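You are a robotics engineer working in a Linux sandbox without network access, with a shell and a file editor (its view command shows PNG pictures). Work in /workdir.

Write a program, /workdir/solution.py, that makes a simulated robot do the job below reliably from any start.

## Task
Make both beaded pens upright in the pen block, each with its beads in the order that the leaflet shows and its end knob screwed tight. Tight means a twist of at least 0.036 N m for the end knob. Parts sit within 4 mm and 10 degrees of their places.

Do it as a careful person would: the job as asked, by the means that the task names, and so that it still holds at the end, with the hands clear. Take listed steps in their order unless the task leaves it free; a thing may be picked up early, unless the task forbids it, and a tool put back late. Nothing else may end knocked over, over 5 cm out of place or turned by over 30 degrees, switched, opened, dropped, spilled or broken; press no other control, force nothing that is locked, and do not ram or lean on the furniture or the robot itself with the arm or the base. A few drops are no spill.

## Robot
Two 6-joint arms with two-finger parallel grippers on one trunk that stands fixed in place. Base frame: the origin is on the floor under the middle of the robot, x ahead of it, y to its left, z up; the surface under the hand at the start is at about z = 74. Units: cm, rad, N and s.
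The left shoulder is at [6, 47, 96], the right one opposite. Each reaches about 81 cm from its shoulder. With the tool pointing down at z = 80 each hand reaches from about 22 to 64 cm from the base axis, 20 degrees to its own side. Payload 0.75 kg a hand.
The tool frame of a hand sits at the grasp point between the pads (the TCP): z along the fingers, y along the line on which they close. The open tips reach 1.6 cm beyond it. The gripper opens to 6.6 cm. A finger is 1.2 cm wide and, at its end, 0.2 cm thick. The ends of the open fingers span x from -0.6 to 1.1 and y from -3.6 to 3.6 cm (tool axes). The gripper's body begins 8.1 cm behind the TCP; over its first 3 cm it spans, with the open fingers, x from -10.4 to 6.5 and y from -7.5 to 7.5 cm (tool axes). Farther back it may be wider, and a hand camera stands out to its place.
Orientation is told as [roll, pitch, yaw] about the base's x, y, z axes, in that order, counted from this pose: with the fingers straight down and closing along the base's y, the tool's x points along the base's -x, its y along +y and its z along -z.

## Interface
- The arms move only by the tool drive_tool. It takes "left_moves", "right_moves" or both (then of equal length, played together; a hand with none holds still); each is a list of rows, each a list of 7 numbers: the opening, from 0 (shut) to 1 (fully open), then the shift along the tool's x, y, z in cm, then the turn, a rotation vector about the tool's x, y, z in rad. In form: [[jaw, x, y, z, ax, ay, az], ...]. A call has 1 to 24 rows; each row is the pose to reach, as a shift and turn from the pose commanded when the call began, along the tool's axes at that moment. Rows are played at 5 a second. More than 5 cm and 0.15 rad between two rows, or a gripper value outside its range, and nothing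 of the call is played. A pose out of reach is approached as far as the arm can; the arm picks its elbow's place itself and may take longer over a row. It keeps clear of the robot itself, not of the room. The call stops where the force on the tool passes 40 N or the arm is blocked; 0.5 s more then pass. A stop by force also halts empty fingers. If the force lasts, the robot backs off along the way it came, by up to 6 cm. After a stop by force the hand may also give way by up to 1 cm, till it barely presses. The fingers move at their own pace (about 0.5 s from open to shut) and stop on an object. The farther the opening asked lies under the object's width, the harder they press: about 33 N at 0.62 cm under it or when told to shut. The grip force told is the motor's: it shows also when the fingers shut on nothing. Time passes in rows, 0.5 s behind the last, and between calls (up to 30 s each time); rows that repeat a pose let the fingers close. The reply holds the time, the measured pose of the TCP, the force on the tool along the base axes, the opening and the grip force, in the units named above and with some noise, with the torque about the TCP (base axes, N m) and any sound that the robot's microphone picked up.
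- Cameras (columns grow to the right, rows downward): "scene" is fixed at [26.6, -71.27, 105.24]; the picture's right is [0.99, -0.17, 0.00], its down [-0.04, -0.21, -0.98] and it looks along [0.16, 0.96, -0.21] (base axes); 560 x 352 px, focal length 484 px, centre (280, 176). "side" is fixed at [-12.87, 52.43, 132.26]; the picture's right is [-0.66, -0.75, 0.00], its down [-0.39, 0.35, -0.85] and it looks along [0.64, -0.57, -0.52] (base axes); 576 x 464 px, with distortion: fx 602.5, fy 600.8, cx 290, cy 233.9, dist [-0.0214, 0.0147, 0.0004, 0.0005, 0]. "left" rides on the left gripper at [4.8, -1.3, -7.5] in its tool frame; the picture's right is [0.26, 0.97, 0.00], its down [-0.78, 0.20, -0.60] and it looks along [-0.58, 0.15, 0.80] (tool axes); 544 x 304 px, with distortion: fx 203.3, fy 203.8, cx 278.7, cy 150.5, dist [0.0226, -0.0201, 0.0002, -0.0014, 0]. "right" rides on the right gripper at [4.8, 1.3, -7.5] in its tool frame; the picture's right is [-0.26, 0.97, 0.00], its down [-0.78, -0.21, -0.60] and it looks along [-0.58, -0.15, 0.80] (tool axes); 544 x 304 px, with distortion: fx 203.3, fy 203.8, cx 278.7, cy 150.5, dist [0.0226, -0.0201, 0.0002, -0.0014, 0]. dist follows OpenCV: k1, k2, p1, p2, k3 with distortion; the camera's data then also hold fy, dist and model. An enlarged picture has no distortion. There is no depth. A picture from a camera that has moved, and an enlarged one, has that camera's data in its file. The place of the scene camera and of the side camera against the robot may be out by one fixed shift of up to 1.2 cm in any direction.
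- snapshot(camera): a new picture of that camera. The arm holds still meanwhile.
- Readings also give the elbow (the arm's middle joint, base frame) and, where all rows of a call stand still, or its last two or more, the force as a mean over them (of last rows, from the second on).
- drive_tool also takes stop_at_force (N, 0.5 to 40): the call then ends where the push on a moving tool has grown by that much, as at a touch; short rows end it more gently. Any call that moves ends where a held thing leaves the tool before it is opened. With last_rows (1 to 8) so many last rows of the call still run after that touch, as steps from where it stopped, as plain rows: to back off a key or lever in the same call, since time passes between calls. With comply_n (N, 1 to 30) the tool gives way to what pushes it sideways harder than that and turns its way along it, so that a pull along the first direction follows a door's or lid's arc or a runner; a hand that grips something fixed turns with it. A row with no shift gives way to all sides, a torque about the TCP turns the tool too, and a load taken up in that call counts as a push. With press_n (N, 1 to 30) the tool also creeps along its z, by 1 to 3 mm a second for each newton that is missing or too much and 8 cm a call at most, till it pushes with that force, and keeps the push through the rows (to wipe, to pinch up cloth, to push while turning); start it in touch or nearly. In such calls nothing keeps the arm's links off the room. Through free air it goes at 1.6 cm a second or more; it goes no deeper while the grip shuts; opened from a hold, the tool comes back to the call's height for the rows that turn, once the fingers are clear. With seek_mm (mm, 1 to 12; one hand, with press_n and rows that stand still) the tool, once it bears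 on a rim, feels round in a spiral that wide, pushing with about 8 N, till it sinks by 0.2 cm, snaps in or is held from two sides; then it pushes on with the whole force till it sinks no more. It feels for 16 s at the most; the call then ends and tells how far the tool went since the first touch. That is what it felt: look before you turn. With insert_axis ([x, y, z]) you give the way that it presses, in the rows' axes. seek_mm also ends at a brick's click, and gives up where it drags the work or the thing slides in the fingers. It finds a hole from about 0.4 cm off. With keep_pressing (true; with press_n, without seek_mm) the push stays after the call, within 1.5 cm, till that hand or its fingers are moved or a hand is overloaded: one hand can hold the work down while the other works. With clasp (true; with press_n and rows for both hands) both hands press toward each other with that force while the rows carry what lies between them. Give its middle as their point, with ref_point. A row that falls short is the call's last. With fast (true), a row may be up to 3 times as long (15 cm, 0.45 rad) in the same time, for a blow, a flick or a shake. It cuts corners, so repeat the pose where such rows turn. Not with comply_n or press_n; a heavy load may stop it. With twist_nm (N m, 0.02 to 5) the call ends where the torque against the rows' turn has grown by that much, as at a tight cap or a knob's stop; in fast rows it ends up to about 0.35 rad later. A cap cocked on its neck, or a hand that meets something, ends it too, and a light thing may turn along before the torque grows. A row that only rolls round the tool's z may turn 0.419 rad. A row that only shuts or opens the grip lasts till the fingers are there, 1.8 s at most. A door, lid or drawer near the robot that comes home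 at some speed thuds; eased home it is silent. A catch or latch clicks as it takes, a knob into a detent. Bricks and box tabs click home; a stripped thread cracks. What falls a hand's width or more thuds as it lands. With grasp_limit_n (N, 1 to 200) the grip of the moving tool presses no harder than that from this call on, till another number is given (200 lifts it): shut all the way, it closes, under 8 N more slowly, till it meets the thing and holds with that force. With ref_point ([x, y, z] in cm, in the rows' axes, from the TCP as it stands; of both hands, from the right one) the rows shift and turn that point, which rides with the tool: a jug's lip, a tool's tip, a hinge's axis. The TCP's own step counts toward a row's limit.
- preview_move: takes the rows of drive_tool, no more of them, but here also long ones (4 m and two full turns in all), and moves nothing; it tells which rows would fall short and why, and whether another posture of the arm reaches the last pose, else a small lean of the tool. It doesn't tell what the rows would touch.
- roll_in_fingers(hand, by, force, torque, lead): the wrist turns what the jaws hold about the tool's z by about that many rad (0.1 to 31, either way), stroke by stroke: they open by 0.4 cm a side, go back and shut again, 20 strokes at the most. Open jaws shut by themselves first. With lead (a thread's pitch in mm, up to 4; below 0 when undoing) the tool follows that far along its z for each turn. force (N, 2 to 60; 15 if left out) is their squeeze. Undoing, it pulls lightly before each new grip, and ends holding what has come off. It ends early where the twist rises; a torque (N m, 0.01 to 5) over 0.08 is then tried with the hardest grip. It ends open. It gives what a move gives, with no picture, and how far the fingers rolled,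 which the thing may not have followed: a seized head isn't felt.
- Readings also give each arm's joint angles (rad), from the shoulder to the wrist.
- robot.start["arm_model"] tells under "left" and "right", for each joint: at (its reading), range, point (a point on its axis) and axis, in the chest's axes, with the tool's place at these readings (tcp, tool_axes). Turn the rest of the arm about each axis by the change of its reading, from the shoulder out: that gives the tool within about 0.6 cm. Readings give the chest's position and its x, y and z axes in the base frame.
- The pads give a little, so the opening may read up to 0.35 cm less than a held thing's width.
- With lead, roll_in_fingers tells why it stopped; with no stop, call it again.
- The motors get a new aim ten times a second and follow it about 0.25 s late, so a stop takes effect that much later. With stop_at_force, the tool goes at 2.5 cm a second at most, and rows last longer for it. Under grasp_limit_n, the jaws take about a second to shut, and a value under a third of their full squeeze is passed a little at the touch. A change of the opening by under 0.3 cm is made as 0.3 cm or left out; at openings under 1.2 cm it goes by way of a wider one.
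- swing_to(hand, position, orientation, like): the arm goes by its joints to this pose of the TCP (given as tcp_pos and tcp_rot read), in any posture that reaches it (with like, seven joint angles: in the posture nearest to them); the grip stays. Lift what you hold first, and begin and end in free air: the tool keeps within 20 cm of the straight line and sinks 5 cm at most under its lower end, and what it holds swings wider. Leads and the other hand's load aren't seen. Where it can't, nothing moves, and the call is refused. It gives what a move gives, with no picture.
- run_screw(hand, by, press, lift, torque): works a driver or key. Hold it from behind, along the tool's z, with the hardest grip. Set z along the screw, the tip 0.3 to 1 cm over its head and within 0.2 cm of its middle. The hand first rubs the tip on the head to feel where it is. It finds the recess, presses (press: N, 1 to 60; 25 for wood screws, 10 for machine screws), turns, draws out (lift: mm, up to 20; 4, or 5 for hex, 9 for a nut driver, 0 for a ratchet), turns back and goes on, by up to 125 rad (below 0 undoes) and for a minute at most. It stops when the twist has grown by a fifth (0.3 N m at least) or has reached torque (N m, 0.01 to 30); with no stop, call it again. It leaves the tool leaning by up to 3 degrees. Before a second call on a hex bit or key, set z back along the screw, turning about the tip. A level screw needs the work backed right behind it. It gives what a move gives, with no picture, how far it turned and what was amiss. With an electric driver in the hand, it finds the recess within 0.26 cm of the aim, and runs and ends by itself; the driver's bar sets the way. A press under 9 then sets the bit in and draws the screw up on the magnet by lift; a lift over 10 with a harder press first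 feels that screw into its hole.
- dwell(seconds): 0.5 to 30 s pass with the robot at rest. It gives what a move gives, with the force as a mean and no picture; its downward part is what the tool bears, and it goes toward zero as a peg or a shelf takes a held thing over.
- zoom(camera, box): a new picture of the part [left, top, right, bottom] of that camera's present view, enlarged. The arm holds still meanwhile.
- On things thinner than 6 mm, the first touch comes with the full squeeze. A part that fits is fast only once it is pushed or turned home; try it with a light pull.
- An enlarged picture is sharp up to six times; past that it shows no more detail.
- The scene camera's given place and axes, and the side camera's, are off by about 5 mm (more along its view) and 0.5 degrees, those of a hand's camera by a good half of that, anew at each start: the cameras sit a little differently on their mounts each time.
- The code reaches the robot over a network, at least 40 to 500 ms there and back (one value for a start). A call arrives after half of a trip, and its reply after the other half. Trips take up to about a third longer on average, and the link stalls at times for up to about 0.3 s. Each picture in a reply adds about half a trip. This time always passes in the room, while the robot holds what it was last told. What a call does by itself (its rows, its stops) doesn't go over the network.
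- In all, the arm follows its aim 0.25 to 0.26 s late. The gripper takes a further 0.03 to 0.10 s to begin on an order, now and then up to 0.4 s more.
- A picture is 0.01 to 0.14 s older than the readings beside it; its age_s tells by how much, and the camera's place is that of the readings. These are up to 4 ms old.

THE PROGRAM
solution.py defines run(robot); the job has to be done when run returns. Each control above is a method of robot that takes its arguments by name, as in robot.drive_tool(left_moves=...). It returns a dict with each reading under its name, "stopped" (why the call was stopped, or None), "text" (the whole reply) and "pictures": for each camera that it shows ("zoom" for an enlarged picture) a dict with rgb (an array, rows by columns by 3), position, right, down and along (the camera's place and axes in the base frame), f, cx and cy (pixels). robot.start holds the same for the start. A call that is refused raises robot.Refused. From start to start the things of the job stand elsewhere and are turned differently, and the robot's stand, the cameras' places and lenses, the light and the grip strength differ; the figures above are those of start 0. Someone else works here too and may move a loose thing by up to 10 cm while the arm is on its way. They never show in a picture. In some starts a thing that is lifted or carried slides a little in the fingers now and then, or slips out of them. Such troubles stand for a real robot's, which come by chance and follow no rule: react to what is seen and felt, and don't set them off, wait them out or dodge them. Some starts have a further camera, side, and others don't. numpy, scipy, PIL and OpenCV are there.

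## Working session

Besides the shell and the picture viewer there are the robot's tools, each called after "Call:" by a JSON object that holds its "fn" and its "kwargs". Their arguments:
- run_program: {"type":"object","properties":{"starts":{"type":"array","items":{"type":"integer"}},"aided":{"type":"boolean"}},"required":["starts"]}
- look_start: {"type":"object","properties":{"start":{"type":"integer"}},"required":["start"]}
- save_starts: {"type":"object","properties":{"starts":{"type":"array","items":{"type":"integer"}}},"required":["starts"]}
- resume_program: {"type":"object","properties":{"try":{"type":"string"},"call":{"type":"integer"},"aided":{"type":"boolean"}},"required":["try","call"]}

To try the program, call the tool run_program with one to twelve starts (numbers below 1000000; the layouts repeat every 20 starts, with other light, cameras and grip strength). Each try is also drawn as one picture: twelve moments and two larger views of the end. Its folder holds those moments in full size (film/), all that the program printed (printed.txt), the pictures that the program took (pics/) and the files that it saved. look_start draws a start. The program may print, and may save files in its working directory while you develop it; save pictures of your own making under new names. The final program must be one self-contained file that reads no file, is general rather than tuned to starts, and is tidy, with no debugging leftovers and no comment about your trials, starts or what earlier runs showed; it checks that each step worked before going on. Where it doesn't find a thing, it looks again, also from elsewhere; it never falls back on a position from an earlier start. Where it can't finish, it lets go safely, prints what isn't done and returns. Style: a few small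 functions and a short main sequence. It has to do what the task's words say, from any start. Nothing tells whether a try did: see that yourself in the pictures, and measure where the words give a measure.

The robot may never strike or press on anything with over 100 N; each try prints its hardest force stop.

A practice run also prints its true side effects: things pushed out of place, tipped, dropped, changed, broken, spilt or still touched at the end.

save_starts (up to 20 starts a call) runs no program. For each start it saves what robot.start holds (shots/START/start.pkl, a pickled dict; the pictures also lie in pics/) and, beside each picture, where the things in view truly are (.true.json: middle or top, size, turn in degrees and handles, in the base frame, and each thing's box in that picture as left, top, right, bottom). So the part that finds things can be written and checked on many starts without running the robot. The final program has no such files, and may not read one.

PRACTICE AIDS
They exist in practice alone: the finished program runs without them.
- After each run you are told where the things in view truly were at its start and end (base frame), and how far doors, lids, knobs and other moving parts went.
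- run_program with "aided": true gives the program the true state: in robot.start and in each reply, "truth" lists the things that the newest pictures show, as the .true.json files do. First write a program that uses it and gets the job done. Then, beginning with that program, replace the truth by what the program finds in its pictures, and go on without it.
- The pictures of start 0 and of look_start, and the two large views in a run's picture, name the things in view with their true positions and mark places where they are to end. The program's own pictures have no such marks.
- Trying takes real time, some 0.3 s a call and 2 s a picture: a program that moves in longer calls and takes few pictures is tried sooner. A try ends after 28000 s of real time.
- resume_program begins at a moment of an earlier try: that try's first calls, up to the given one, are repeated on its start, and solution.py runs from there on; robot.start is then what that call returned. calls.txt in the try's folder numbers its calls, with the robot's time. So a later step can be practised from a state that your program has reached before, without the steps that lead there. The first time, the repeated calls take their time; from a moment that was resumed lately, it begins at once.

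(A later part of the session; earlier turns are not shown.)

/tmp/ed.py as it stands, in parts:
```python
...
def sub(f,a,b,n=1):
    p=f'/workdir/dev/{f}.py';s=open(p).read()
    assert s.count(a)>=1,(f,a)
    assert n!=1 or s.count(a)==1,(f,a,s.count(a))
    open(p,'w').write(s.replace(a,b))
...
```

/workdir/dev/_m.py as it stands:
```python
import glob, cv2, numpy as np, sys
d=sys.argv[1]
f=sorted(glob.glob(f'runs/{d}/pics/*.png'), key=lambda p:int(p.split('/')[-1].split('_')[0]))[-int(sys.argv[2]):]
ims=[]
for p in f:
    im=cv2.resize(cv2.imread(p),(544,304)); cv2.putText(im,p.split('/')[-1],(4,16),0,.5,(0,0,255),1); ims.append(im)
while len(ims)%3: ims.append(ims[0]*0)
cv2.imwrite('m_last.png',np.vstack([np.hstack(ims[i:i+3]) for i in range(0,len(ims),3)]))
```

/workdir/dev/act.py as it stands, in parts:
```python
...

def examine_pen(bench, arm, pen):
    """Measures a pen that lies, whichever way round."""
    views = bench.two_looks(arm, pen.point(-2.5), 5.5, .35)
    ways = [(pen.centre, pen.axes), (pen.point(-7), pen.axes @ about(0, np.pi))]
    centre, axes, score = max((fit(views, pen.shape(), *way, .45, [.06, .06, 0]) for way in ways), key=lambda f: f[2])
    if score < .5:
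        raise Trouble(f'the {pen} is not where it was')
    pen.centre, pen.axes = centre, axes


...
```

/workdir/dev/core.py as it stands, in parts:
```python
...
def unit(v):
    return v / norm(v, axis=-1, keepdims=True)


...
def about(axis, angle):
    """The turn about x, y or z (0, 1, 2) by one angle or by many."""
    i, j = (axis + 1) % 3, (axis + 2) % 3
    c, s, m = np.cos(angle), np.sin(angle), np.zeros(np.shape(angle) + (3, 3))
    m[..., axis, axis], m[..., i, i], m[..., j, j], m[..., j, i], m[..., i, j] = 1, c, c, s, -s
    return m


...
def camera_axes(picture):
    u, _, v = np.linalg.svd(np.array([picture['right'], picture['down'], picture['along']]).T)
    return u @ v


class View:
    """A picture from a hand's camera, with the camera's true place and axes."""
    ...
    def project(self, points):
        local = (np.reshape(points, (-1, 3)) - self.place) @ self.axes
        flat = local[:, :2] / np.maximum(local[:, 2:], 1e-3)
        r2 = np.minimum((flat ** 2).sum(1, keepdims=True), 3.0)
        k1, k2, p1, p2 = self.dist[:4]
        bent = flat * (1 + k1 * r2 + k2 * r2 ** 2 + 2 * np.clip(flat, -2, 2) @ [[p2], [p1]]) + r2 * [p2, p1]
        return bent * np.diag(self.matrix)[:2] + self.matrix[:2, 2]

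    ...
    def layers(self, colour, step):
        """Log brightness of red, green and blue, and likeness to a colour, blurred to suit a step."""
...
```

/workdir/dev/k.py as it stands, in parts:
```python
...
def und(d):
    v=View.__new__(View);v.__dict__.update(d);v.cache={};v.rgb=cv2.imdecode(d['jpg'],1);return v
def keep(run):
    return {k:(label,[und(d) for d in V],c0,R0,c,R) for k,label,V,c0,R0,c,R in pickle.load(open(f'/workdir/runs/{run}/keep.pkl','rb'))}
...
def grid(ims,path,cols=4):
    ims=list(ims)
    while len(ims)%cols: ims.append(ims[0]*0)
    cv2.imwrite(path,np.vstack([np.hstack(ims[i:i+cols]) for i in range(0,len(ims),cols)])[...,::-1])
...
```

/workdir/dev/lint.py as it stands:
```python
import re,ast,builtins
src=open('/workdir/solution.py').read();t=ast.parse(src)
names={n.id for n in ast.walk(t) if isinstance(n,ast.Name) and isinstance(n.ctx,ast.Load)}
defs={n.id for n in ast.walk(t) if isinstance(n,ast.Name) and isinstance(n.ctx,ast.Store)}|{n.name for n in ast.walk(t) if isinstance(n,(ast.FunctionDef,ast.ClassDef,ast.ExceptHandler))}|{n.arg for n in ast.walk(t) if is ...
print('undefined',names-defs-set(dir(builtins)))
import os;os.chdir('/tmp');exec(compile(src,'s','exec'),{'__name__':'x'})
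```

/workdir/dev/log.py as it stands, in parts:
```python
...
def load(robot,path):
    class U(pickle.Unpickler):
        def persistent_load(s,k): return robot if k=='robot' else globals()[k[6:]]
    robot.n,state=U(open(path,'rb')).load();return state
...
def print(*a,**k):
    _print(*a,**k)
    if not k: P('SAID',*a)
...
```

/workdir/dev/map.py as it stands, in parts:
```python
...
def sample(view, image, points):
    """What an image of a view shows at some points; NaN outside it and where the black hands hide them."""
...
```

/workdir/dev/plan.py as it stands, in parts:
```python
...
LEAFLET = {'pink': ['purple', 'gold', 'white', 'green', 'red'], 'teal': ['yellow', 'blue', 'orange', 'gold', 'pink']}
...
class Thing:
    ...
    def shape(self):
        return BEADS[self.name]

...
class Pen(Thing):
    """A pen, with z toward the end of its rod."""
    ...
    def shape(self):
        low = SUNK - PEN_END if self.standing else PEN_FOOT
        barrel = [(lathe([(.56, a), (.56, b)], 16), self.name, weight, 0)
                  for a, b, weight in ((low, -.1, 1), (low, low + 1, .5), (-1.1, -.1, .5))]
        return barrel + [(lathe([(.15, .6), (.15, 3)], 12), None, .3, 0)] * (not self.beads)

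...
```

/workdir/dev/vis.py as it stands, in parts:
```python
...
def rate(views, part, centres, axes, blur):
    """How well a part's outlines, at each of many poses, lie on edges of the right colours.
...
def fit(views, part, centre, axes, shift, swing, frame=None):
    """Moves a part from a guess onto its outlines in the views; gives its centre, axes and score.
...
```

```bash
cd /workdir; cat > dev/t_way2.py <<'E'
exec(open('/workdir/dev/k.py').read())
import warnings;warnings.simplefilter('ignore')
def rod_shows(views, centre, axes):
    ridges = []
    for view in views:
        side = unit(np.cross(axes[:, 2], view.place - centre))
        across = np.r_[-1.3, np.linspace(-.3, .3, 13), 1.3][:, None] * side
        along = centre + np.arange(1.8, 5, .2)[:, None, None] * axes[:, 2]
        strip = sample(view, view.layers(None, 2)[..., :3], along + across)
        ridge = np.minimum(*(norm(strip - strip[:, [k]], axis=2) for k in (0, -1))).max(1)
        ridges += list(ridge[np.isfinite(ridge)])
    return (np.percentile(ridges, 40) if len(ridges) > 3 else np.nan), len(ridges)
cases=[]
for run in sorted(glob.glob('/workdir/runs/0[3-6]*/keep.pkl')):
    try: K=pickle.load(open(run,'rb'))
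    except Exception: continue
    for k,label,V,c0,R0,c,R in K:
        if label=='examine_pen' and len(V)==2: cases.append((run.split('/')[-2],k,[und(d) for d in V],c,R))
def raw(run,n):
    p=json.load(open(f'/workdir/runs/{run}/pics/{n}_zoom.json'));v=View.__new__(View);v.cache={}
    v.rgb=cv2.imread(f'/workdir/runs/{run}/pics/{n}_zoom.png')[...,::-1].copy();v.f=p['f'];v.matrix=np.diag([v.f,v.f,1.]);v.matrix[:2,2]=p['cx']-.5,p['cy']-.5
    v.dist=np.zeros(5);v.place=np.array(p['position']);v.axes=camera_axes(p);return v
R=about(2,np.radians(176))@about(1,np.pi/2)
for n in (100,102):
    v=raw('073_start77',n)
    c,Rr,s=max((fit([v],Pen('pink').shape(),np.array([44.4+dx,26.8+dy,76.2]),R,[.6,.6,.6],[.08,.08,0]) for dx in (-1.5,0,1.5) for dy in (-1.5,0,1.5)),key=lambda f:f[2])
    print('77',n,c.round(1),round(s,2),rod_shows([v],c,Rr),rod_shows([v],c-7*Rr[:,2],Rr@about(0,np.pi)))
rows=[]
for run,k,views,c,R in cases:
    a,b=rod_shows(views,c,R),rod_shows(views,c-7*R[:,2],R@about(0,np.pi));rows.append([a[0],a[1],b[0],b[1]])
    if not a[0]>.35 or b[0]>.1: print(run,k,np.round(rows[-1],2),R[:,2].round(2))
rows=np.array(rows);print(len(rows),np.isnan(rows).sum(0));print(np.nanpercentile(rows,[0,5,25,50,75,95,100],axis=0).round(3))
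E
timeout 400 dev/py dev/t_way2.py 2>&1 | tail -50
```

```text
77 100 [43.5 27.2 77.6] 1.05 (nan, 0) (nan, 0)
77 102 [44.5 25.8 77.1] 1.09 (np.float32(0.54832363), 16) (np.float32(0.015286738), 6)
033_start5 2 [  nan  3.    0.04 16.  ] [-0.99  0.16  0.01]
033_start8 2 [  nan  1.    0.05 19.  ] [-0.95 -0.32  0.01]
042_start9 2 [ 0.55 10.    0.11 25.  ] [-0.95 -0.3  -0.01]
045_start23 2 [ 0.34 16.    0.04 13.  ] [-0.98  0.18 -0.03]
045_start26 2 [  nan  0.    0.08 17.  ] [-1.    0.09  0.  ]
046_start28 2 [  nan  0.    0.04 16.  ] [-0.95 -0.32  0.01]
046_start31 9 [  nan  2.    0.02 16.  ] [-0.91  0.42  0.02]
046_start32 4 [  nan  0.    0.03 16.  ] [-1.    0.03  0.  ]
047_start20 2 [  nan  2.    0.04 13.  ] [-0.99 -0.11  0.  ]
047_start24 2 [  nan  0.    0.02 16.  ] [-0.86  0.51  0.  ]
047_start24 9 [  nan  0.    0.03 16.  ] [-0.86  0.51 -0.  ]
047_start24 13 [ 0.98 14.    0.57 16.  ] [ 0.33 -0.91  0.27]
047_start31 9 [  nan  2.    0.02 16.  ] [-0.9   0.43  0.01]
047_start35 9 [  nan  3.    0.16 16.  ] [-0.96 -0.27  0.  ]
047_start37 15 [  nan  0.    0.03 13.  ] [-1.    0.06 -0.  ]
056_start44 9 [  nan  3.    0.03 16.  ] [-0.86  0.5  -0.  ]
056_start45 9 [  nan  3.    0.09 16.  ] [-0.99  0.15  0.02]
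056_start46 2 [  nan  2.    0.09 16.  ] [-1.    0.09  0.02]
056_start47 4 [  nan  0.    0.03 16.  ] [-1.   -0.08 -0.02]
056_start48 2 [  nan  0.    0.05 21.  ] [-0.95 -0.32  0.01]
056_start49 2 [ 0.46  7.    0.1  32.  ] [-0.95 -0.3  -0.  ]
056_start49 9 [  nan  0.    0.02 27.  ] [-0.96 -0.29  0.01]
060_start52 4 [  nan  3.    0.03 16.  ] [-1.    0.03  0.  ]
060_start54 9 [ 0.35 12.    0.04 16.  ] [-1.   -0.    0.01]
060_start55 9 [ 0.38 13.    0.21 16.  ] [-0.97 -0.26 -0.  ]
060_start57 4 [ 0.26  9.    0.04 16.  ] [-1.    0.08  0.01]
060_start57 11 [ 0.33  8.    0.04 16.  ] [-1.    0.07  0.01]
060_start58 9 [ 0.41 16.    0.11 11.  ] [-0.97 -0.23  0.01]
060_start63 9 [ 0.25 16.     nan  0.  ] [-0.98  0.2   0.02]
118 [19  0 10  0]
[[ 0.25  0.    0.01  0.  ]
 [ 0.35  0.    0.01  0.  ]
 [ 0.43  8.25  0.02 16.  ]
 [ 0.5  16.    0.03 16.  ]
 [ 0.59 16.    0.04 25.  ]
 [ 0.83 18.    0.1  32.  ]
 [ 0.99 32.    0.57 32.  ]]
```

```bash
cd /workdir; cat > dev/_e.py <<'E'
from ed import *
sub('act','''def examine_pen(bench, arm, pen):
''','''def rod_shows(views, centre, axes):
    """How much a pen's rod stands out from the ground on both sides, farther out than a nib; middling if unseen."""
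    ridges = []
    for view in views:
        across = np.r_[-1.3, np.linspace(-.3, .3, 13), 1.3][:, None] * unit(np.cross(axes[:, 2], view.place - centre))
        along = centre + np.arange(1.8, 5, .2)[:, None, None] * axes[:, 2]
        strip = sample(view, view.layers(None, 2)[..., :3], along + across)
        ridge = np.minimum(*(norm(strip - strip[:, [k]], axis=2) for k in (0, -1))).max(1)
        ridges += list(ridge[np.isfinite(ridge)])
    return np.percentile(ridges, 40) if len(ridges) > 3 else .2


def examine_pen(bench, arm, pen):
''')
sub('act','''    centre, axes, score = max((fit(views, pen.shape(), *way, .45, [.06, .06, 0]) for way in ways), key=lambda f: f[2])
''','''    fits = [fit(views, pen.shape(), *way, .45, [.06, .06, 0]) for way in ways]
    centre, axes, score = max(fits, key=lambda f: f[2] + rod_shows(views, *f[:2]))
''')
E
dev/py dev/_e.py; cd dev; cat core.py vis.py map.py plan.py act.py > ../solution.py; cd ..; dev/py dev/lint.py; awk 'length>120' solution.py; diff bak/solution_072.py solution.py
cat > dev/t_way3.py <<'E'
exec(open('/workdir/dev/k.py').read())
import sys
cases=[]
for run in sorted(glob.glob('/workdir/runs/0[3-6]*/keep.pkl')):
    try: K=pickle.load(open(run,'rb'))
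    except Exception: continue
    for k,label,V,c0,R0,c,R in K:
        if label=='examine_pen' and len(V)==2: cases.append((run.split('/')[-2],k,V,c,R))
class B:
    def __init__(s,v): s.v=v
    def two_looks(s,*a): return s.v
flip=int(sys.argv[1]);bad=0;rnd=np.random.default_rng(flip)
for run,k,V,c,R in cases:
    views=[und(d) for d in V]
    col=max(LEAFLET,key=lambda n:rate(views,Pen(n).shape(),c[None],R[None],.03)[0])
    c0,R0=(c-7*R[:,2],R@about(0,np.pi)) if flip else (c,R)
    pen=Pen(col,c0+rnd.normal(0,.2,3),about(2,rnd.normal(0,.03))@R0)
    try: examine_pen(B(views),None,pen)
    except Trouble as e: print(run,k,e);continue
    if pen.axes[:,2]@R[:,2]<.99 or norm(pen.centre-c)>.3: bad+=1;print(run,k,'OFF',(pen.centre-c).round(2),round(pen.axes[:,2]@R[:,2],3))
print('flip',flip,len(cases),'bad',bad)
E
(timeout 400 dev/py dev/t_way3.py 0 > /tmp/w0.txt 2>&1 &  timeout 400 dev/py dev/t_way3.py 1 > /tmp/w1.txt 2>&1; wait); cat /tmp/w0.txt /tmp/w1.txt
```

```text
undefined set()
1514a1515,1526
> def rod_shows(views, centre, axes):
>     """How much a pen's rod stands out from the ground on both sides, farther out than a nib; middling if unseen."""
>     ridges = []
>     for view in views:
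>         across = np.r_[-1.3, np.linspace(-.3, .3, 13), 1.3][:, None] * unit(np.cross(axes[:, 2], view.place - centre))
>         along = centre + np.arange(1.8, 5, .2)[:, None, None] * axes[:, 2]
>         strip = sample(view, view.layers(None, 2)[..., :3], along + across)
>         ridge = np.minimum(*(norm(strip - strip[:, [k]], axis=2) for k in (0, -1))).max(1)
>         ridges += list(ridge[np.isfinite(ridge)])
>     return np.percentile(ridges, 40) if len(ridges) > 3 else .2
> 
> 
1519c1531,1532
<     centre, axes, score = max((fit(views, pen.shape(), *way, .45, [.06, .06, 0]) for way in ways), key=lambda f: f[2])
---
>     fits = [fit(views, pen.shape(), *way, .45, [.06, .06, 0]) for way in ways]
>     centre, axes, score = max(fits, key=lambda f: f[2] + rod_shows(views, *f[:2]))
047_start35 2 OFF [0.04 0.13 0.36] 0.998
047_start35 9 OFF [ 6.7   1.86 -0.06] -1.0
flip 0 118 bad 2
047_start35 2 OFF [0.04 0.13 0.37] 0.997
047_start35 9 OFF [ 6.7   1.86 -0.06] -1.0
flip 1 118 bad 2
```

```bash
cd /workdir; cat > dev/t_way4.py <<'E'
exec(open('/workdir/dev/k.py').read())
ims=[]
for run,k in (('047_start35',9),('047_start35',2),('060_start55',9),('060_start63',9)):
    label,V,c0,R0,c,R=keep(run)[k]
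    for v in V:
        im=v.rgb.copy()
        for cc,RR,col in ((c,R,(0,0,255)),(c-7*R[:,2],R@about(0,np.pi),(255,0,0))):
            s=unit(np.cross(RR[:,2],v.place-cc))
            for z in np.arange(1.8,5,.4):
                for a in (-1.3,0,1.3): cv2.circle(im,tuple(v.project(cc+z*RR[:,2]+a*s)[0].astype(int).tolist()),2,col,-1)
        ims.append(cv2.resize(im,(544,304)))
grid(ims,'/workdir/m_way.png',2)
E
dev/py dev/t_way4.py
```

```text
(no output)
```

View /workdir/m_way.png

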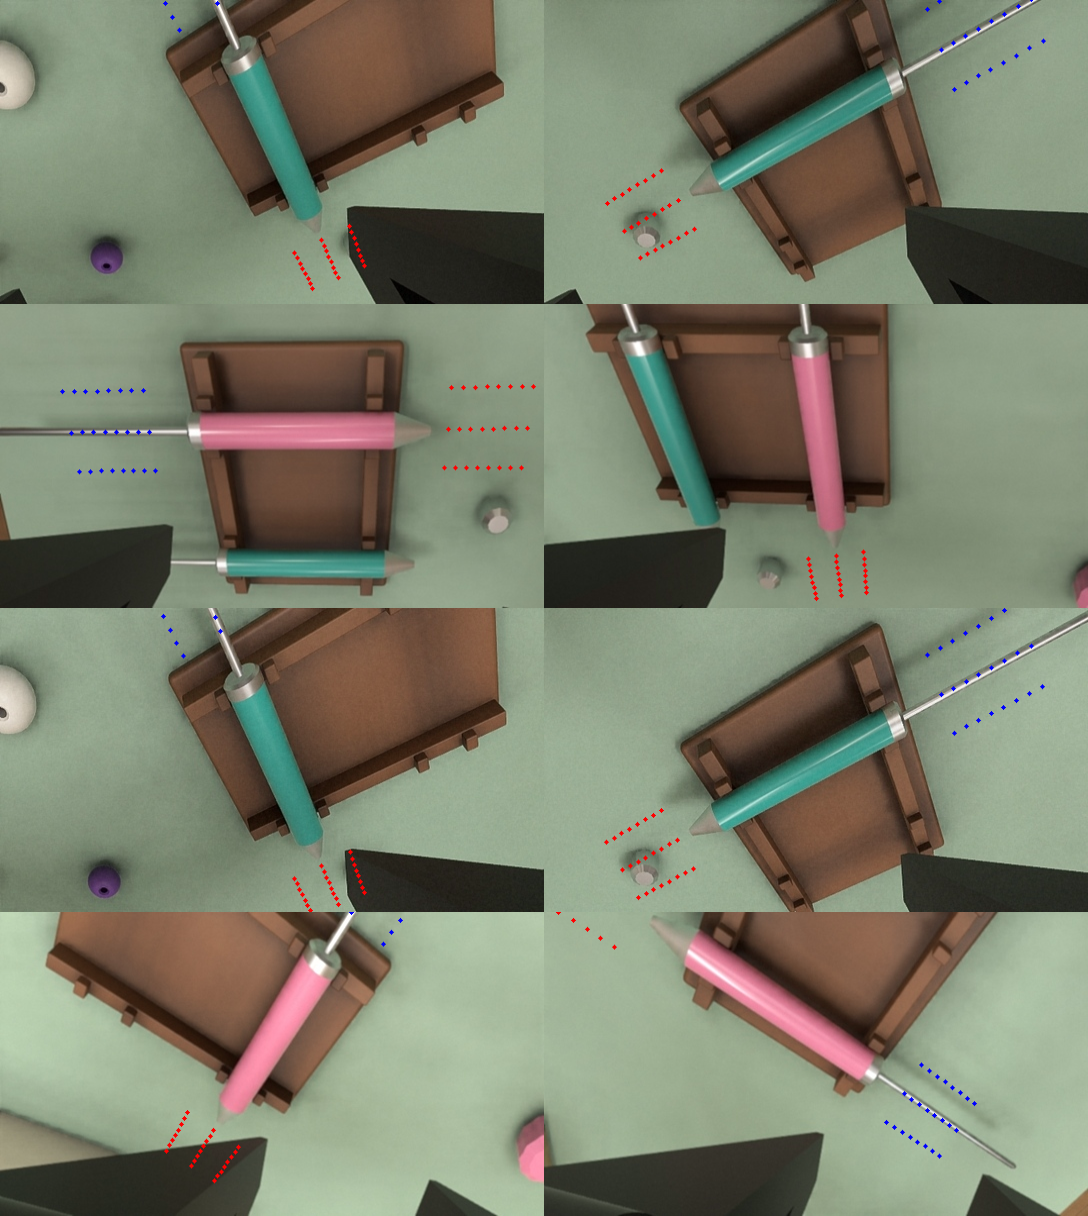

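```bash
cd /workdir; cat > dev/t_way5.py <<'E'
exec(open('/workdir/dev/k.py').read())
import warnings;warnings.simplefilter('ignore')
def ridges(views, centre, axes, lo, wide):
    out = []
    for view in views:
        across = np.r_[-wide, np.linspace(-.3, .3, 13), wide][:, None] * unit(np.cross(axes[:, 2], view.place - centre))
        along = centre + np.arange(lo, 5, .2)[:, None, None] * axes[:, 2]
        strip = sample(view, view.layers(None, 2)[..., :3], along + across)
        ridge = np.fmin(*(norm(strip[:,1:-1] - strip[:, [k]], axis=2) for k in (0, -1))).max(1)
        out += list(ridge[np.isfinite(ridge)])
    return out
cases=[]
for run in sorted(glob.glob('/workdir/runs/0[3-6]*/keep.pkl')):
    try: K=pickle.load(open(run,'rb'))
    except Exception: continue
    for k,label,V,c0,R0,c,R in K:
        if label=='examine_pen' and len(V)==2: cases.append((run.split('/')[-2]+' '+str(k),[und(d) for d in V],c,R))
for lo,wide in ((1.8,1.3),(1.6,1.3),(1.5,1.3),(1.6,1.1)):
    D=[(ridges(v,c,R,lo,wide),ridges(v,c-7*R[:,2],R@about(0,np.pi),lo,wide)) for n,v,c,R in cases]
    for pc in (15,25,40):
        X=np.array([[np.percentile(r,pc) if len(r)>3 else np.nan for r in d] for d in D]);m=np.diff(np.nan_to_num(X,nan=.15)[:,::-1])[:,0]
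        print(lo,wide,pc,'unseen',np.isnan(X).sum(0),'rod',np.nanpercentile(X[:,0],[0,5,50]).round(2),'none',np.nanpercentile(X[:,1],[50,95,99,100]).round(2),'margin',np.sort(m)[:5].round(2),cases[m.argmin()][0])
E
timeout 400 dev/py dev/t_way5.py
```

```text
1.8 1.3 15 unseen [0 3] rod [0.13 0.29 0.47] none [0.02 0.06 0.15 0.28] margin [0.08 0.1  0.13 0.22 0.22] 060_start63 9
1.8 1.3 25 unseen [0 3] rod [0.19 0.32 0.5 ] none [0.02 0.09 0.17 0.44] margin [0.1  0.15 0.17 0.26 0.27] 060_start63 9
1.8 1.3 40 unseen [0 3] rod [0.25 0.36 0.52] none [0.03 0.11 0.18 0.57] margin [0.1  0.21 0.3  0.3  0.32] 060_start63 9
1.6 1.3 15 unseen [0 3] rod [0.14 0.29 0.47] none [0.02 0.06 0.13 0.29] margin [0.09 0.1  0.13 0.22 0.23] 060_start63 9
1.6 1.3 25 unseen [0 3] rod [0.2  0.32 0.5 ] none [0.02 0.08 0.16 0.49] margin [0.1  0.17 0.18 0.26 0.28] 060_start63 9
1.6 1.3 40 unseen [0 3] rod [0.26 0.36 0.53] none [0.03 0.1  0.18 0.55] margin [0.11 0.22 0.31 0.31 0.32] 060_start63 9
1.5 1.3 15 unseen [0 2] rod [0.15 0.3  0.46] none [0.02 0.06 0.13 0.37] margin [0.08 0.12 0.22 0.24 0.24] 060_start63 9
1.5 1.3 25 unseen [0 2] rod [0.21 0.33 0.49] none [0.02 0.07 0.16 0.47] margin [0.09 0.18 0.23 0.3  0.3 ] 060_start63 9
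1.5 1.3 40 unseen [0 2] rod [0.26 0.36 0.52] none [0.03 0.1  0.17 0.54] margin [0.11 0.3  0.31 0.32 0.32] 060_start63 9
1.6 1.1 15 unseen [0 3] rod [0.13 0.28 0.47] none [0.02 0.05 0.11 0.29] margin [0.02 0.11 0.13 0.21 0.21] 060_start63 9
1.6 1.1 25 unseen [0 3] rod [0.18 0.31 0.5 ] none [0.02 0.06 0.12 0.39] margin [0.03 0.18 0.19 0.22 0.26] 060_start63 9
1.6 1.1 40 unseen [0 3] rod [0.21 0.35 0.52] none [0.03 0.08 0.13 0.52] margin [0.06 0.24 0.29 0.3  0.31] 060_start63 9
```

```bash
cd /workdir; cat > dev/_e.py <<'E'
from ed import *
sub('act','np.arange(1.8, 5, .2)[:, None, None] * axes[:, 2]','np.arange(1.6, 5, .2)[:, None, None] * axes[:, 2]')
sub('act','ridge = np.minimum(*(norm(strip - strip[:, [k]], axis=2) for k in (0, -1))).max(1)','ridge = np.fmin(*(norm(strip[:, 1:-1] - strip[:, [k]], axis=2) for k in (0, -1))).max(1)')
sub('act','if len(ridges) > 3 else .2','if len(ridges) > 3 else .15')
sub('act',"How much a pen's rod stands out from the ground on both sides, farther out than a nib; middling if unseen.","How much a pen's rod stands out from the ground beside it, farther out than a nib; middling if unseen.")
E
dev/py dev/_e.py; cd dev; cat core.py vis.py map.py plan.py act.py > ../solution.py; cd ..; dev/py dev/lint.py; awk 'length>120' solution.py; diff bak/solution_072.py solution.py
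(timeout 400 dev/py dev/t_way3.py 0 > /tmp/w0.txt 2>&1 &  timeout 400 dev/py dev/t_way3.py 1 > /tmp/w1.txt 2>&1; wait); cat /tmp/w0.txt /tmp/w1.txt; cp -r dev bak/dev_074; cp solution.py bak/solution_074.py
```

```text
undefined set()
1514a1515,1526
> def rod_shows(views, centre, axes):
>     """How much a pen's rod stands out from the ground beside it, farther out than a nib; middling if unseen."""
>     ridges = []
>     for view in views:
>         across = np.r_[-1.3, np.linspace(-.3, .3, 13), 1.3][:, None] * unit(np.cross(axes[:, 2], view.place - centre))
>         along = centre + np.arange(1.6, 5, .2)[:, None, None] * axes[:, 2]
>         strip = sample(view, view.layers(None, 2)[..., :3], along + across)
>         ridge = np.fmin(*(norm(strip[:, 1:-1] - strip[:, [k]], axis=2) for k in (0, -1))).max(1)
>         ridges += list(ridge[np.isfinite(ridge)])
>     return np.percentile(ridges, 40) if len(ridges) > 3 else .15
> 
> 
1519c1531,1532
<     centre, axes, score = max((fit(views, pen.shape(), *way, .45, [.06, .06, 0]) for way in ways), key=lambda f: f[2])
---
>     fits = [fit(views, pen.shape(), *way, .45, [.06, .06, 0]) for way in ways]
>     centre, axes, score = max(fits, key=lambda f: f[2] + rod_shows(views, *f[:2]))
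047_start35 2 OFF [0.04 0.13 0.36] 0.998
flip 0 118 bad 1
047_start35 2 OFF [0.04 0.13 0.37] 0.997
flip 1 118 bad 1
```

Call:
{"fn": "run_program", "kwargs": {"starts": [88,89,90,91,92,93,94,95,96,97]}}

```text
start 88: the program ran to its end; ended at 1549 s after 890 calls; force stops 0; side effects: none; picture: runs/074_start88/film.png
truly, at the start (base frame, cm): pen block middle [40.0, -12.6, 75.9], turned -10.0 degrees; round bead middle [35.6, -38.4, 74.7], turned 88.0 degrees; spacer bead middle [37.0, -27.8, 75.8], turned -91.0 degrees; large bead middle [55.3, -13.7, 75.0], turned 132.0 degrees; faceted bead middle [50.6, -20.0, 74.7], turned -127.0 degrees; round bead middle [30.2, -23.5, 74.7], turned -177.0 degrees; pen blank middle [47.8, 6.9, 76.2], turned -72.0 degrees; faceted bead middle [54.3, -20.0, 74.7], turned -16.0 degrees; round bead middle [43.9, -22.2, 74.7], turned 31.0 degrees; large bead middle [30.8, -20.1, 75.0], turned 172.0 degrees; spacer bead middle [47.0, -28.0, 75.8], turned -91.0 degrees; round bead middle [29.6, -33.1, 75.6], turned 66.0 degrees; pen blank middle [49.5, 1.6, 76.2], turned -72.0 degrees; end knob middle [49.5, 15.5, 74.7], turned -136.0 degrees; end knob middle [46.1, -20.6, 74.7], turned 76.0 degrees; spindle knob middle [35.9, 21.5, 75.1], turned -90.0 degrees
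truly, at the end (base frame, cm): 
The pink pen is made.
The teal pen is made.

start 89: the program ran to its end; ended at 2088 s after 1072 calls; force stops 0; side effects: none; picture: runs/074_start89/film.png
truly, at the start (base frame, cm): pen block middle [52.4, -4.1, 75.9], turned -14.0 degrees; round bead middle [63.4, -11.9, 74.7], turned 43.0 degrees; spacer bead middle [45.9, -17.4, 75.8], turned -90.0 degrees; large bead middle [37.5, -9.9, 75.0], turned 66.0 degrees; faceted bead middle [44.8, -26.7, 74.7], turned 144.0 degrees; round bead middle [55.1, -27.0, 74.7], turned 115.0 degrees; pen blank middle [55.2, 18.0, 76.2], turned -72.0 degrees; faceted bead middle [37.0, -14.8, 74.7], turned 111.0 degrees; round bead middle [35.0, -24.2, 74.7], turned -113.0 degrees; large bead middle [65.0, -19.9, 75.0], turned 150.0 degrees; spacer bead middle [55.9, -17.4, 75.8], turned -90.0 degrees; round bead middle [41.9, -21.6, 75.6], turned -156.0 degrees; pen blank middle [56.9, 12.7, 76.2], turned -72.0 degrees; end knob middle [42.2, 3.1, 74.7], turned 71.0 degrees; end knob middle [38.2, -5.1, 74.7], turned 33.0 degrees; bead board middle [50.9, -20.0, 74.9], turned -90.0 degrees
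truly, at the end (base frame, cm): pen block middle [52.5, -4.1, 75.9], turned -15.0 degrees; round bead middle [48.6, -3.0, 83.9], turned 19.0 degrees; spacer bead middle [48.6, -3.0, 85.1], turned -6.0 degrees; large bead middle [48.6, -3.0, 86.5], turned 1.0 degrees; faceted bead middle [48.6, -3.0, 88.2], turned -99.0 degrees; round bead middle [48.6, -3.0, 89.6], turned -141.0 degrees; pen blank middle [48.6, -3.0, 82.7], turned 3.0 degrees; faceted bead middle [56.2, -5.1, 83.9], turned -175.0 degrees; round bead middle [56.2, -5.1, 85.4], turned -76.0 degrees; large bead middle [56.2, -5.1, 87.0], turned 104.0 degrees; spacer bead middle [56.2, -5.1, 88.5], turned -124.0 degrees; round bead middle [56.2, -5.1, 89.6], turned -162.0 degrees; pen blank middle [56.2, -5.1, 82.7], turned 30.0 degrees; end knob middle [48.6, -3.0, 91.0], turned 16.0 degrees; end knob middle [56.2, -5.1, 91.0], turned -159.0 degrees; spacer ring middle [37.4, 31.5, 75.0], turned -90.0 degrees
the pink bead is not on its pen
The pink pen is made.
The teal pen is made.

start 90: the program ran to its end; ended at 1567 s after 933 calls; force stops 0; side effects: none; picture: runs/074_start90/film.png
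truly, at the start (base frame, cm): pen block middle [55.2, 5.1, 75.9], turned 90.0 degrees; round bead middle [33.9, 1.6, 74.7], turned -176.0 degrees; spacer bead middle [40.9, -12.4, 75.8], turned -90.0 degrees; large bead middle [28.2, -13.4, 75.0], turned 104.0 degrees; faceted bead middle [47.1, -7.6, 74.7], turned 163.0 degrees; round bead middle [31.8, -20.2, 74.7], turned -21.0 degrees; pen blank middle [43.8, 25.3, 76.2], turned -89.0 degrees; faceted bead middle [60.8, -8.5, 74.7], turned 11.0 degrees; round bead middle [33.2, -6.4, 74.7], turned 35.0 degrees; large bead middle [56.8, -18.7, 75.9], turned -75.0 degrees; spacer bead middle [50.9, -12.4, 75.8], turned -90.0 degrees; round bead middle [37.8, -22.4, 74.7], turned -95.0 degrees; pen blank middle [44.0, 19.7, 76.2], turned -89.0 degrees; end knob middle [43.0, 7.1, 74.7], turned -157.0 degrees; end knob middle [48.4, -0.3, 74.7], turned 37.0 degrees; pen rest middle [47.0, 22.5, 75.0], turned -89.0 degrees
truly, at the end (base frame, cm): pen block middle [55.0, 5.2, 75.9], turned 89.0 degrees; round bead middle [55.1, 9.2, 83.9], turned -159.0 degrees; spacer bead middle [54.8, 1.2, 88.5], turned -164.0 degrees; large bead middle [55.1, 9.1, 86.5], turned -163.0 degrees; faceted bead middle [55.1, 9.1, 88.2], turned -164.0 degrees; round bead middle [55.0, 9.1, 89.6], turned 36.0 degrees; pen blank middle [55.0, 9.2, 82.7], turned 121.0 degrees; faceted bead middle [54.9, 1.2, 83.9], turned 9.0 degrees; round bead middle [54.8, 1.1, 85.4], turned 14.0 degrees; large bead middle [54.8, 1.2, 87.0], turned -112.0 degrees; spacer bead middle [55.0, 9.2, 85.1], turned 127.0 degrees; round bead middle [54.8, 1.2, 89.6], turned 161.0 degrees; pen blank middle [54.9, 1.2, 82.7], turned 55.0 degrees; end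 knob middle [54.9, 1.2, 91.0], turned -36.0 degrees; end knob middle [55.0, 9.1, 91.0], turned 153.0 degrees; spacer ring middle [32.4, 36.5, 75.0], turned -90.0 degrees
The pink pen is made.
The teal pen is made.

start 91: the program ran to its end; ended at 1784 s after 933 calls; force stops 0; side effects: none; picture: runs/074_start91/film.png
truly, at the start (base frame, cm): pen block middle [51.2, 2.3, 75.9], turned -161.0 degrees; round bead middle [29.6, -4.9, 74.7], turned 44.0 degrees; spacer bead middle [40.9, -12.4, 75.8], turned -90.0 degrees; large bead middle [61.4, -13.7, 75.0], turned -115.0 degrees; faceted bead middle [42.3, -18.4, 75.6], turned -84.0 degrees; round bead middle [40.4, -6.6, 74.7], turned -107.0 degrees; pen blank middle [41.9, 26.1, 76.2], turned -115.0 degrees; faceted bead middle [56.1, -25.3, 74.8], turned -16.0 degrees; round bead middle [50.3, -5.6, 74.7], turned 113.0 degrees; large bead middle [31.6, -14.2, 75.0], turned -87.0 degrees; spacer bead middle [50.9, -12.4, 75.8], turned -90.0 degrees; round bead middle [43.9, 11.4, 74.7], turned -103.0 degrees; pen blank middle [39.6, 21.0, 76.2], turned -115.0 degrees; end knob middle [57.6, 21.1, 74.7], turned -82.0 degrees; end knob middle [40.0, 1.6, 74.7], turned 132.0 degrees; bead board middle [45.9, -15.0, 74.9], turned -90.0 degrees
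truly, at the end (base frame, cm): pen block middle [51.2, 2.3, 75.9], turned -162.0 degrees; round bead middle [54.9, 3.6, 83.9], turned 92.0 degrees; spacer bead middle [47.7, 0.9, 88.5], turned -176.0 degrees; large bead middle [54.9, 3.6, 86.5], turned -122.0 degrees; faceted bead middle [54.9, 3.6, 88.2], turned 10.0 degrees; round bead middle [54.9, 3.6, 89.6], turned -93.0 degrees; pen blank middle [54.9, 3.6, 82.7], turned 5.0 degrees; faceted bead middle [47.6, 0.9, 83.9], turned -15.0 degrees; round bead middle [47.6, 0.9, 85.4], turned 89.0 degrees; large bead middle [47.7, 0.9, 87.0], turned 152.0 degrees; spacer bead middle [54.9, 3.6, 85.1], turned -119.0 degrees; round bead middle [47.8, 0.9, 89.6], turned -25.0 degrees; pen blank middle [47.6, 0.9, 82.7], turned 56.0 degrees; end knob middle [47.8, 0.9, 91.0], turned 171.0 degrees; end knob middle [54.9, 3.6, 91.0], turned -142.0 degrees; spacer ring middle [32.4, 36.5, 75.0], turned -90.0 degrees
The pink pen is made.
The teal pen is made.

start 92: the program ran to its end; ended at 1857 s after 1003 calls; force stops 0; side effects: none; picture: runs/074_start92/film.png
truly, at the start (base frame, cm): pen block middle [47.8, -3.3, 75.9], turned 83.0 degrees; round bead middle [37.3, -6.7, 74.8], turned 4.0 degrees; spacer bead middle [40.9, -17.4, 75.8], turned -90.0 degrees; large bead middle [60.0, -14.6, 75.0], turned -64.0 degrees; faceted bead middle [39.7, -26.3, 74.7], turned 38.0 degrees; round bead middle [57.7, -9.0, 74.7], turned -28.0 degrees; pen blank middle [45.4, 17.2, 76.2], turned -92.0 degrees; faceted bead middle [57.8, -3.2, 74.7], turned 165.0 degrees; round bead middle [33.3, -0.7, 74.7], turned -46.0 degrees; large bead middle [49.9, -13.6, 75.0], turned -80.0 degrees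; spacer bead middle [50.9, -17.4, 75.8], turned -90.0 degrees; round bead middle [55.9, -27.3, 74.7], turned 17.0 degrees; pen blank middle [45.3, 11.6, 76.2], turned -92.0 degrees; end knob middle [28.7, 18.5, 74.7], turned 62.0 degrees; end knob middle [39.7, -11.4, 74.7], turned 87.0 degrees; pen rest middle [48.5, 14.3, 75.0], turned -92.0 degrees
truly, at the end (base frame, cm): pen block middle [47.8, -3.1, 75.9], turned 84.0 degrees; round bead middle [48.2, 0.8, 83.9], turned -42.0 degrees; spacer bead middle [47.7, -7.1, 88.5], turned 167.0 degrees; large bead middle [48.2, 0.8, 86.5], turned -41.0 degrees; faceted bead middle [48.2, 0.8, 88.2], turned 172.0 degrees; round bead middle [48.2, 0.8, 89.6], turned -45.0 degrees; pen blank middle [48.2, 0.8, 82.7], turned 46.0 degrees; faceted bead middle [47.6, -7.1, 83.9], turned 49.0 degrees; round bead middle [47.6, -7.1, 85.4], turned -20.0 degrees; large bead middle [47.6, -7.1, 87.0], turned -103.0 degrees; spacer bead middle [48.2, 0.8, 85.1], turned -157.0 degrees; round bead middle [47.7, -7.1, 89.6], turned -63.0 degrees; pen blank middle [47.5, -7.1, 82.7], turned 17.0 degrees; end knob middle [47.7, -7.1, 91.0], turned 66.0 degrees; end knob middle [48.2, 0.8, 91.0], turned 140.0 degrees; spacer ring middle [32.4, 31.5, 75.0], turned -90.0 degrees
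the pink bead is not on its pen
The pink pen is made.
The teal pen is made.

start 93: the program ran to its end; ended at 1447 s after 840 calls; force stops 0; side effects: none; picture: runs/074_start93/film.png
truly, at the start (base frame, cm): pen block middle [43.6, 4.4, 75.9], turned 170.0 degrees; round bead middle [30.4, -16.3, 74.7], turned -46.0 degrees; spacer bead middle [40.9, -12.4, 75.8], turned -90.0 degrees; large bead middle [43.7, -7.0, 75.0], turned 117.0 degrees; faceted bead middle [32.2, -12.6, 74.7], turned 144.0 degrees; round bead middle [59.2, -18.9, 74.8], turned 57.0 degrees; pen blank middle [45.9, 21.7, 76.2], turned -57.0 degrees; faceted bead middle [58.1, -7.3, 74.7], turned 4.0 degrees; round bead middle [50.2, -4.9, 74.7], turned 2.0 degrees; large bead middle [43.8, -18.7, 75.9], turned -54.0 degrees; spacer bead middle [50.9, -12.4, 75.8], turned -90.0 degrees; round bead middle [52.8, -21.8, 74.7], turned 106.0 degrees; pen blank middle [49.0, 17.0, 76.2], turned -57.0 degrees; end knob middle [30.7, 9.4, 74.7], turned 94.0 degrees; end knob middle [32.4, -1.0, 74.7], turned 47.0 degrees; pen rest middle [50.1, 21.0, 75.0], turned -57.0 degrees
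truly, at the end (base frame, cm): pen block middle [43.6, 4.3, 75.9], turned 168.0 degrees; round bead middle [39.7, 5.1, 83.9], turned 72.0 degrees; spacer bead middle [47.5, 3.5, 88.5], turned -162.0 degrees; large bead middle [39.7, 5.1, 86.5], turned 75.0 degrees; faceted bead middle [39.7, 5.1, 88.2], turned 27.0 degrees; round bead middle [39.7, 5.1, 89.6], turned 153.0 degrees; pen blank middle [39.6, 5.1, 82.7], turned -27.0 degrees; faceted bead middle [47.5, 3.5, 83.9], turned 26.0 degrees; round bead middle [47.5, 3.6, 85.4], turned -16.0 degrees; large bead middle [47.5, 3.5, 87.0], turned 33.0 degrees; spacer bead middle [39.7, 5.1, 85.1], turned -18.0 degrees; round bead middle [47.5, 3.5, 89.6], turned 64.0 degrees; pen blank middle [47.5, 3.5, 82.7], turned -6.0 degrees; end knob middle [47.5, 3.6, 91.0], turned -91.0 degrees; end knob middle [39.7, 5.1, 91.0], turned -54.0 degrees; spacer ring middle [32.4, 36.5, 75.0], turned -90.0 degrees
The pink pen is made.
The teal pen is made.

start 94: the program ran to its end; ended at 2398 s after 1167 calls; force stops 0; side effects: none; picture: runs/074_start94/film.png
truly, at the start (base frame, cm): pen block middle [41.3, 0.8, 75.9], turned 3.0 degrees; round bead middle [57.6, -21.8, 74.7], turned 101.0 degrees; spacer bead middle [40.9, -12.4, 75.8], turned -90.0 degrees; large bead middle [33.6, -25.2, 75.0], turned 13.0 degrees; faceted bead middle [57.4, -6.1, 74.7], turned -168.0 degrees; round bead middle [52.5, -17.2, 75.6], turned -77.0 degrees; pen blank middle [45.2, 26.3, 76.2], turned -90.0 degrees; faceted bead middle [34.2, -8.1, 74.7], turned 14.0 degrees; round bead middle [60.7, -5.0, 74.7], turned 179.0 degrees; large bead middle [60.1, 10.5, 75.0], turned 27.0 degrees;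 spacer bead middle [50.9, -12.4, 75.8], turned -90.0 degrees; round bead middle [37.2, -14.4, 75.6], turned -177.0 degrees; pen blank middle [45.2, 20.7, 76.2], turned -90.0 degrees; end knob middle [36.5, 13.0, 74.7], turned 39.0 degrees; end knob middle [52.8, 1.0, 74.7], turned -94.0 degrees; bead board middle [45.9, -15.0, 74.9], turned -90.0 degrees
truly, at the end (base frame, cm): pen block middle [41.4, 1.0, 75.9], turned 1.0 degrees; round bead middle [45.4, 1.1, 83.9], turned 111.0 degrees; spacer bead middle [37.5, 1.2, 88.5], turned -153.0 degrees; large bead middle [45.4, 1.1, 86.5], turned 98.0 degrees; faceted bead middle [45.4, 1.1, 88.2], turned -178.0 degrees; round bead middle [45.4, 1.1, 89.6], turned 1.0 degrees; pen blank middle [45.4, 1.1, 82.7], turned 3.0 degrees; faceted bead middle [37.4, 1.1, 83.9], turned -18.0 degrees; round bead middle [37.4, 1.1, 85.4], turned -82.0 degrees; large bead middle [37.4, 1.2, 87.0], turned -34.0 degrees; spacer bead middle [45.4, 1.1, 85.1], turned -17.0 degrees; round bead middle [37.5, 1.2, 89.6], turned -48.0 degrees; pen blank middle [37.4, 1.1, 82.7], turned -16.0 degrees; end knob middle [37.4, 1.2, 91.0], turned 155.0 degrees; end knob middle [45.4, 1.1, 91.0], turned -49.0 degrees; spacer ring middle [32.4, 36.5, 75.0], turned -90.0 degrees
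the white bead does not go onto the rod
the pink pen does not go into its hole
The pink pen is made.
The teal pen is made.

start 95: the program ran to its end; ended at 1721 s after 1021 calls; force stops 0; side effects: none; picture: runs/074_start95/film.png
truly, at the start (base frame, cm): pen block middle [53.9, -4.6, 75.9], turned 34.0 degrees; round bead middle [43.0, -2.3, 74.7], turned 124.0 degrees; spacer bead middle [40.9, -22.4, 75.8], turned -90.0 degrees; large bead middle [34.0, -2.6, 75.0], turned -119.0 degrees; faceted bead middle [59.4, -31.8, 74.7], turned 101.0 degrees; round bead middle [41.5, -8.3, 74.7], turned 128.0 degrees; pen blank middle [33.8, 10.7, 76.2], turned -74.0 degrees; faceted bead middle [29.6, -30.9, 74.7], turned 17.0 degrees; round bead middle [34.4, -17.8, 74.7], turned -32.0 degrees; large bead middle [40.3, -12.8, 75.0], turned 117.0 degrees; spacer bead middle [50.9, -22.4, 75.8], turned -90.0 degrees; round bead middle [47.5, -32.1, 74.7], turned 76.0 degrees; pen blank middle [35.3, 5.3, 76.2], turned -74.0 degrees; end knob middle [46.0, 9.9, 74.7], turned -13.0 degrees; end knob middle [38.7, -16.7, 74.7], turned -5.0 degrees; pen rest middle [37.5, 8.9, 75.0], turned -74.0 degrees
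truly, at the end (base frame, cm): pen block middle [53.6, -4.4, 75.9], turned 37.0 degrees; round bead middle [56.8, -2.0, 83.9], turned 169.0 degrees; spacer bead middle [50.6, -6.9, 88.5], turned -58.0 degrees; large bead middle [56.8, -2.0, 86.5], turned 179.0 degrees; faceted bead middle [56.8, -2.0, 88.2], turned 67.0 degrees; round bead middle [56.8, -2.0, 89.6], turned -176.0 degrees; pen blank middle [56.8, -2.0, 82.7], turned 15.0 degrees; faceted bead middle [50.6, -6.8, 83.9], turned 107.0 degrees; round bead middle [50.6, -6.9, 85.4], turned 32.0 degrees; large bead middle [50.6, -6.9, 87.0], turned 120.0 degrees; spacer bead middle [56.8, -2.0, 85.1], turned -111.0 degrees; round bead middle [50.6, -6.9, 89.6], turned 159.0 degrees; pen blank middle [50.5, -6.8, 82.7], turned 23.0 degrees; end knob middle [50.7, -6.9, 91.0], turned -149.0 degrees; end knob middle [56.8, -2.0, 91.0], turned 149.0 degrees; spacer ring middle [32.4, 26.5, 75.0], turned -90.0 degrees
The pink pen is made.
The teal pen is made.

start 96: the program ran to its end; ended at 1814 s after 924 calls; force stops 0; side effects: none; picture: runs/074_start96/film.png
truly, at the start (base frame, cm): pen block middle [47.7, 3.2, 75.9], turned -96.0 degrees; round bead middle [36.5, 6.0, 74.7], turned -169.0 degrees; spacer bead middle [40.9, -12.4, 75.8], turned -90.0 degrees; large bead middle [54.8, 0.1, 75.0], turned 120.0 degrees; faceted bead middle [60.4, -21.1, 74.7], turned 120.0 degrees; round bead middle [37.6, 0.3, 74.7], turned 1.0 degrees; pen blank middle [37.0, 21.0, 76.2], turned -89.0 degrees; faceted bead middle [29.2, 4.9, 74.7], turned 19.0 degrees; round bead middle [39.2, -4.1, 74.7], turned 34.0 degrees; large bead middle [48.9, -21.6, 75.0], turned 27.0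 degrees; spacer bead middle [50.9, -12.4, 75.8], turned -90.0 degrees; round bead middle [50.8, -8.3, 74.7], turned -140.0 degrees; pen blank middle [37.0, 15.4, 76.2], turned -89.0 degrees; end knob middle [57.4, 28.2, 74.7], turned -8.0 degrees; end knob middle [28.5, -2.0, 74.7], turned -167.0 degrees; pen rest middle [40.1, 18.3, 75.0], turned -89.0 degrees
truly, at the end (base frame, cm): pen block middle [47.6, 3.2, 75.9], turned -97.0 degrees; round bead middle [48.1, 7.2, 83.9], turned -19.0 degrees; spacer bead middle [47.1, -0.7, 88.5], turned -175.0 degrees; large bead middle [48.2, 7.2, 86.5], turned 113.0 degrees; faceted bead middle [48.2, 7.3, 88.2], turned -167.0 degrees; round bead middle [48.2, 7.3, 89.6], turned 58.0 degrees; pen blank middle [48.2, 7.2, 82.7], turned 2.0 degrees; faceted bead middle [47.1, -0.7, 83.9], turned 103.0 degrees; round bead middle [47.1, -0.7, 85.4], turned -42.0 degrees; large bead middle [47.1, -0.7, 87.0], turned -31.0 degrees; spacer bead middle [48.2, 7.3, 85.1], turned -145.0 degrees; round bead middle [47.1, -0.7, 89.6], turned 178.0 degrees; pen blank middle [47.1, -0.7, 82.7], turned 36.0 degrees; end knob middle [48.2, 7.3, 91.0], turned -131.0 degrees; end knob middle [47.1, -0.7, 91.0], turned 142.0 degrees; spacer ring middle [32.4, 36.5, 75.0], turned -90.0 degrees
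the fingers did not close on the purple bead
The pink pen is made.
The teal pen is made.

start 97: the program ran to its end; ended at 1863 s after 1071 calls; force stops 0; side effects: none; picture: runs/074_start97/film.png
truly, at the start (base frame, cm): pen block middle [34.8, 3.9, 75.9], turned 5.0 degrees; round bead middle [55.5, 3.2, 74.7], turned 61.0 degrees; spacer bead middle [41.2, -13.1, 75.8], turned -92.0 degrees; large bead middle [45.6, 1.8, 75.0], turned -90.0 degrees; faceted bead middle [51.4, -9.6, 74.7], turned 158.0 degrees; round bead middle [32.1, -6.0, 74.7], turned 44.0 degrees; pen blank middle [44.4, 26.8, 76.2], turned -94.0 degrees; faceted bead middle [50.2, 0.9, 74.7], turned -138.0 degrees; round bead middle [46.2, -18.0, 76.1], turned 34.0 degrees; large bead middle [30.3, -15.1, 75.0], turned -58.0 degrees; spacer bead middle [51.2, -13.4, 75.8], turned -92.0 degrees; round bead middle [38.5, -2.6, 74.7], turned 98.0 degrees; pen blank middle [44.1, 21.2, 76.2], turned -94.0 degrees; end knob middle [44.4, 14.1, 74.7], turned 22.0 degrees; end knob middle [48.2, 2.0, 74.7], turned -87.0 degrees; pen rest middle [47.4, 23.8, 75.0], turned -94.0 degrees
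truly, at the end (base frame, cm): pen block middle [34.8, 4.3, 75.9], turned 4.0 degrees; round bead middle [38.9, 4.6, 83.9], turned -25.0 degrees; spacer bead middle [30.9, 4.1, 88.5], turned 1.0 degrees; large bead middle [38.9, 4.7, 86.5], turned 151.0 degrees; faceted bead middle [38.9, 4.7, 88.2], turned 138.0 degrees; round bead middle [38.9, 4.7, 89.6], turned -44.0 degrees; pen blank middle [38.9, 4.7, 82.7], turned -27.0 degrees; faceted bead middle [30.9, 4.1, 83.9], turned -76.0 degrees; round bead middle [30.9, 4.1, 85.4], turned -111.0 degrees; large bead middle [30.9, 4.1, 87.0], turned 180.0 degrees; spacer bead middle [38.9, 4.7, 85.1], turned -87.0 degrees; round bead middle [31.0, 4.1, 89.6], turned -3.0 degrees; pen blank middle [30.9, 4.1, 82.7], turned -43.0 degrees; end knob middle [38.9, 4.7, 91.0], turned -22.0 degrees; end knob middle [30.9, 4.1, 91.0], turned 48.0 degrees; spacer ring middle [32.4, 36.5, 75.0], turned -90.0 degrees
The pink pen is made.
The teal pen is made.
```

```bash
cd /workdir; cmp solution.py runs/074_start97/solution.py && echo same; dev/py dev/_m.py 074_start88 6; for s in 89 92; do echo $s; awk '$4=="snapshot"{if($1-p>6)print "survey at call",$1,$2"s";p=$1}' runs/074_start$s/calls.txt; ls runs/074_start$s/pics/*.png | sed 's/.*\///' | sort -n | awk -F_ '$2!~/zoom/{if($1-p>8)print "first survey pic",$0;p=$1}'; done
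```

```text
same
89
survey at call 501 907.5s
survey at call 592 1092.0s
first survey pic 550_left.png
first survey pic 644_left.png
92
survey at call 540 964.8s
first survey pic 588_left.png
```

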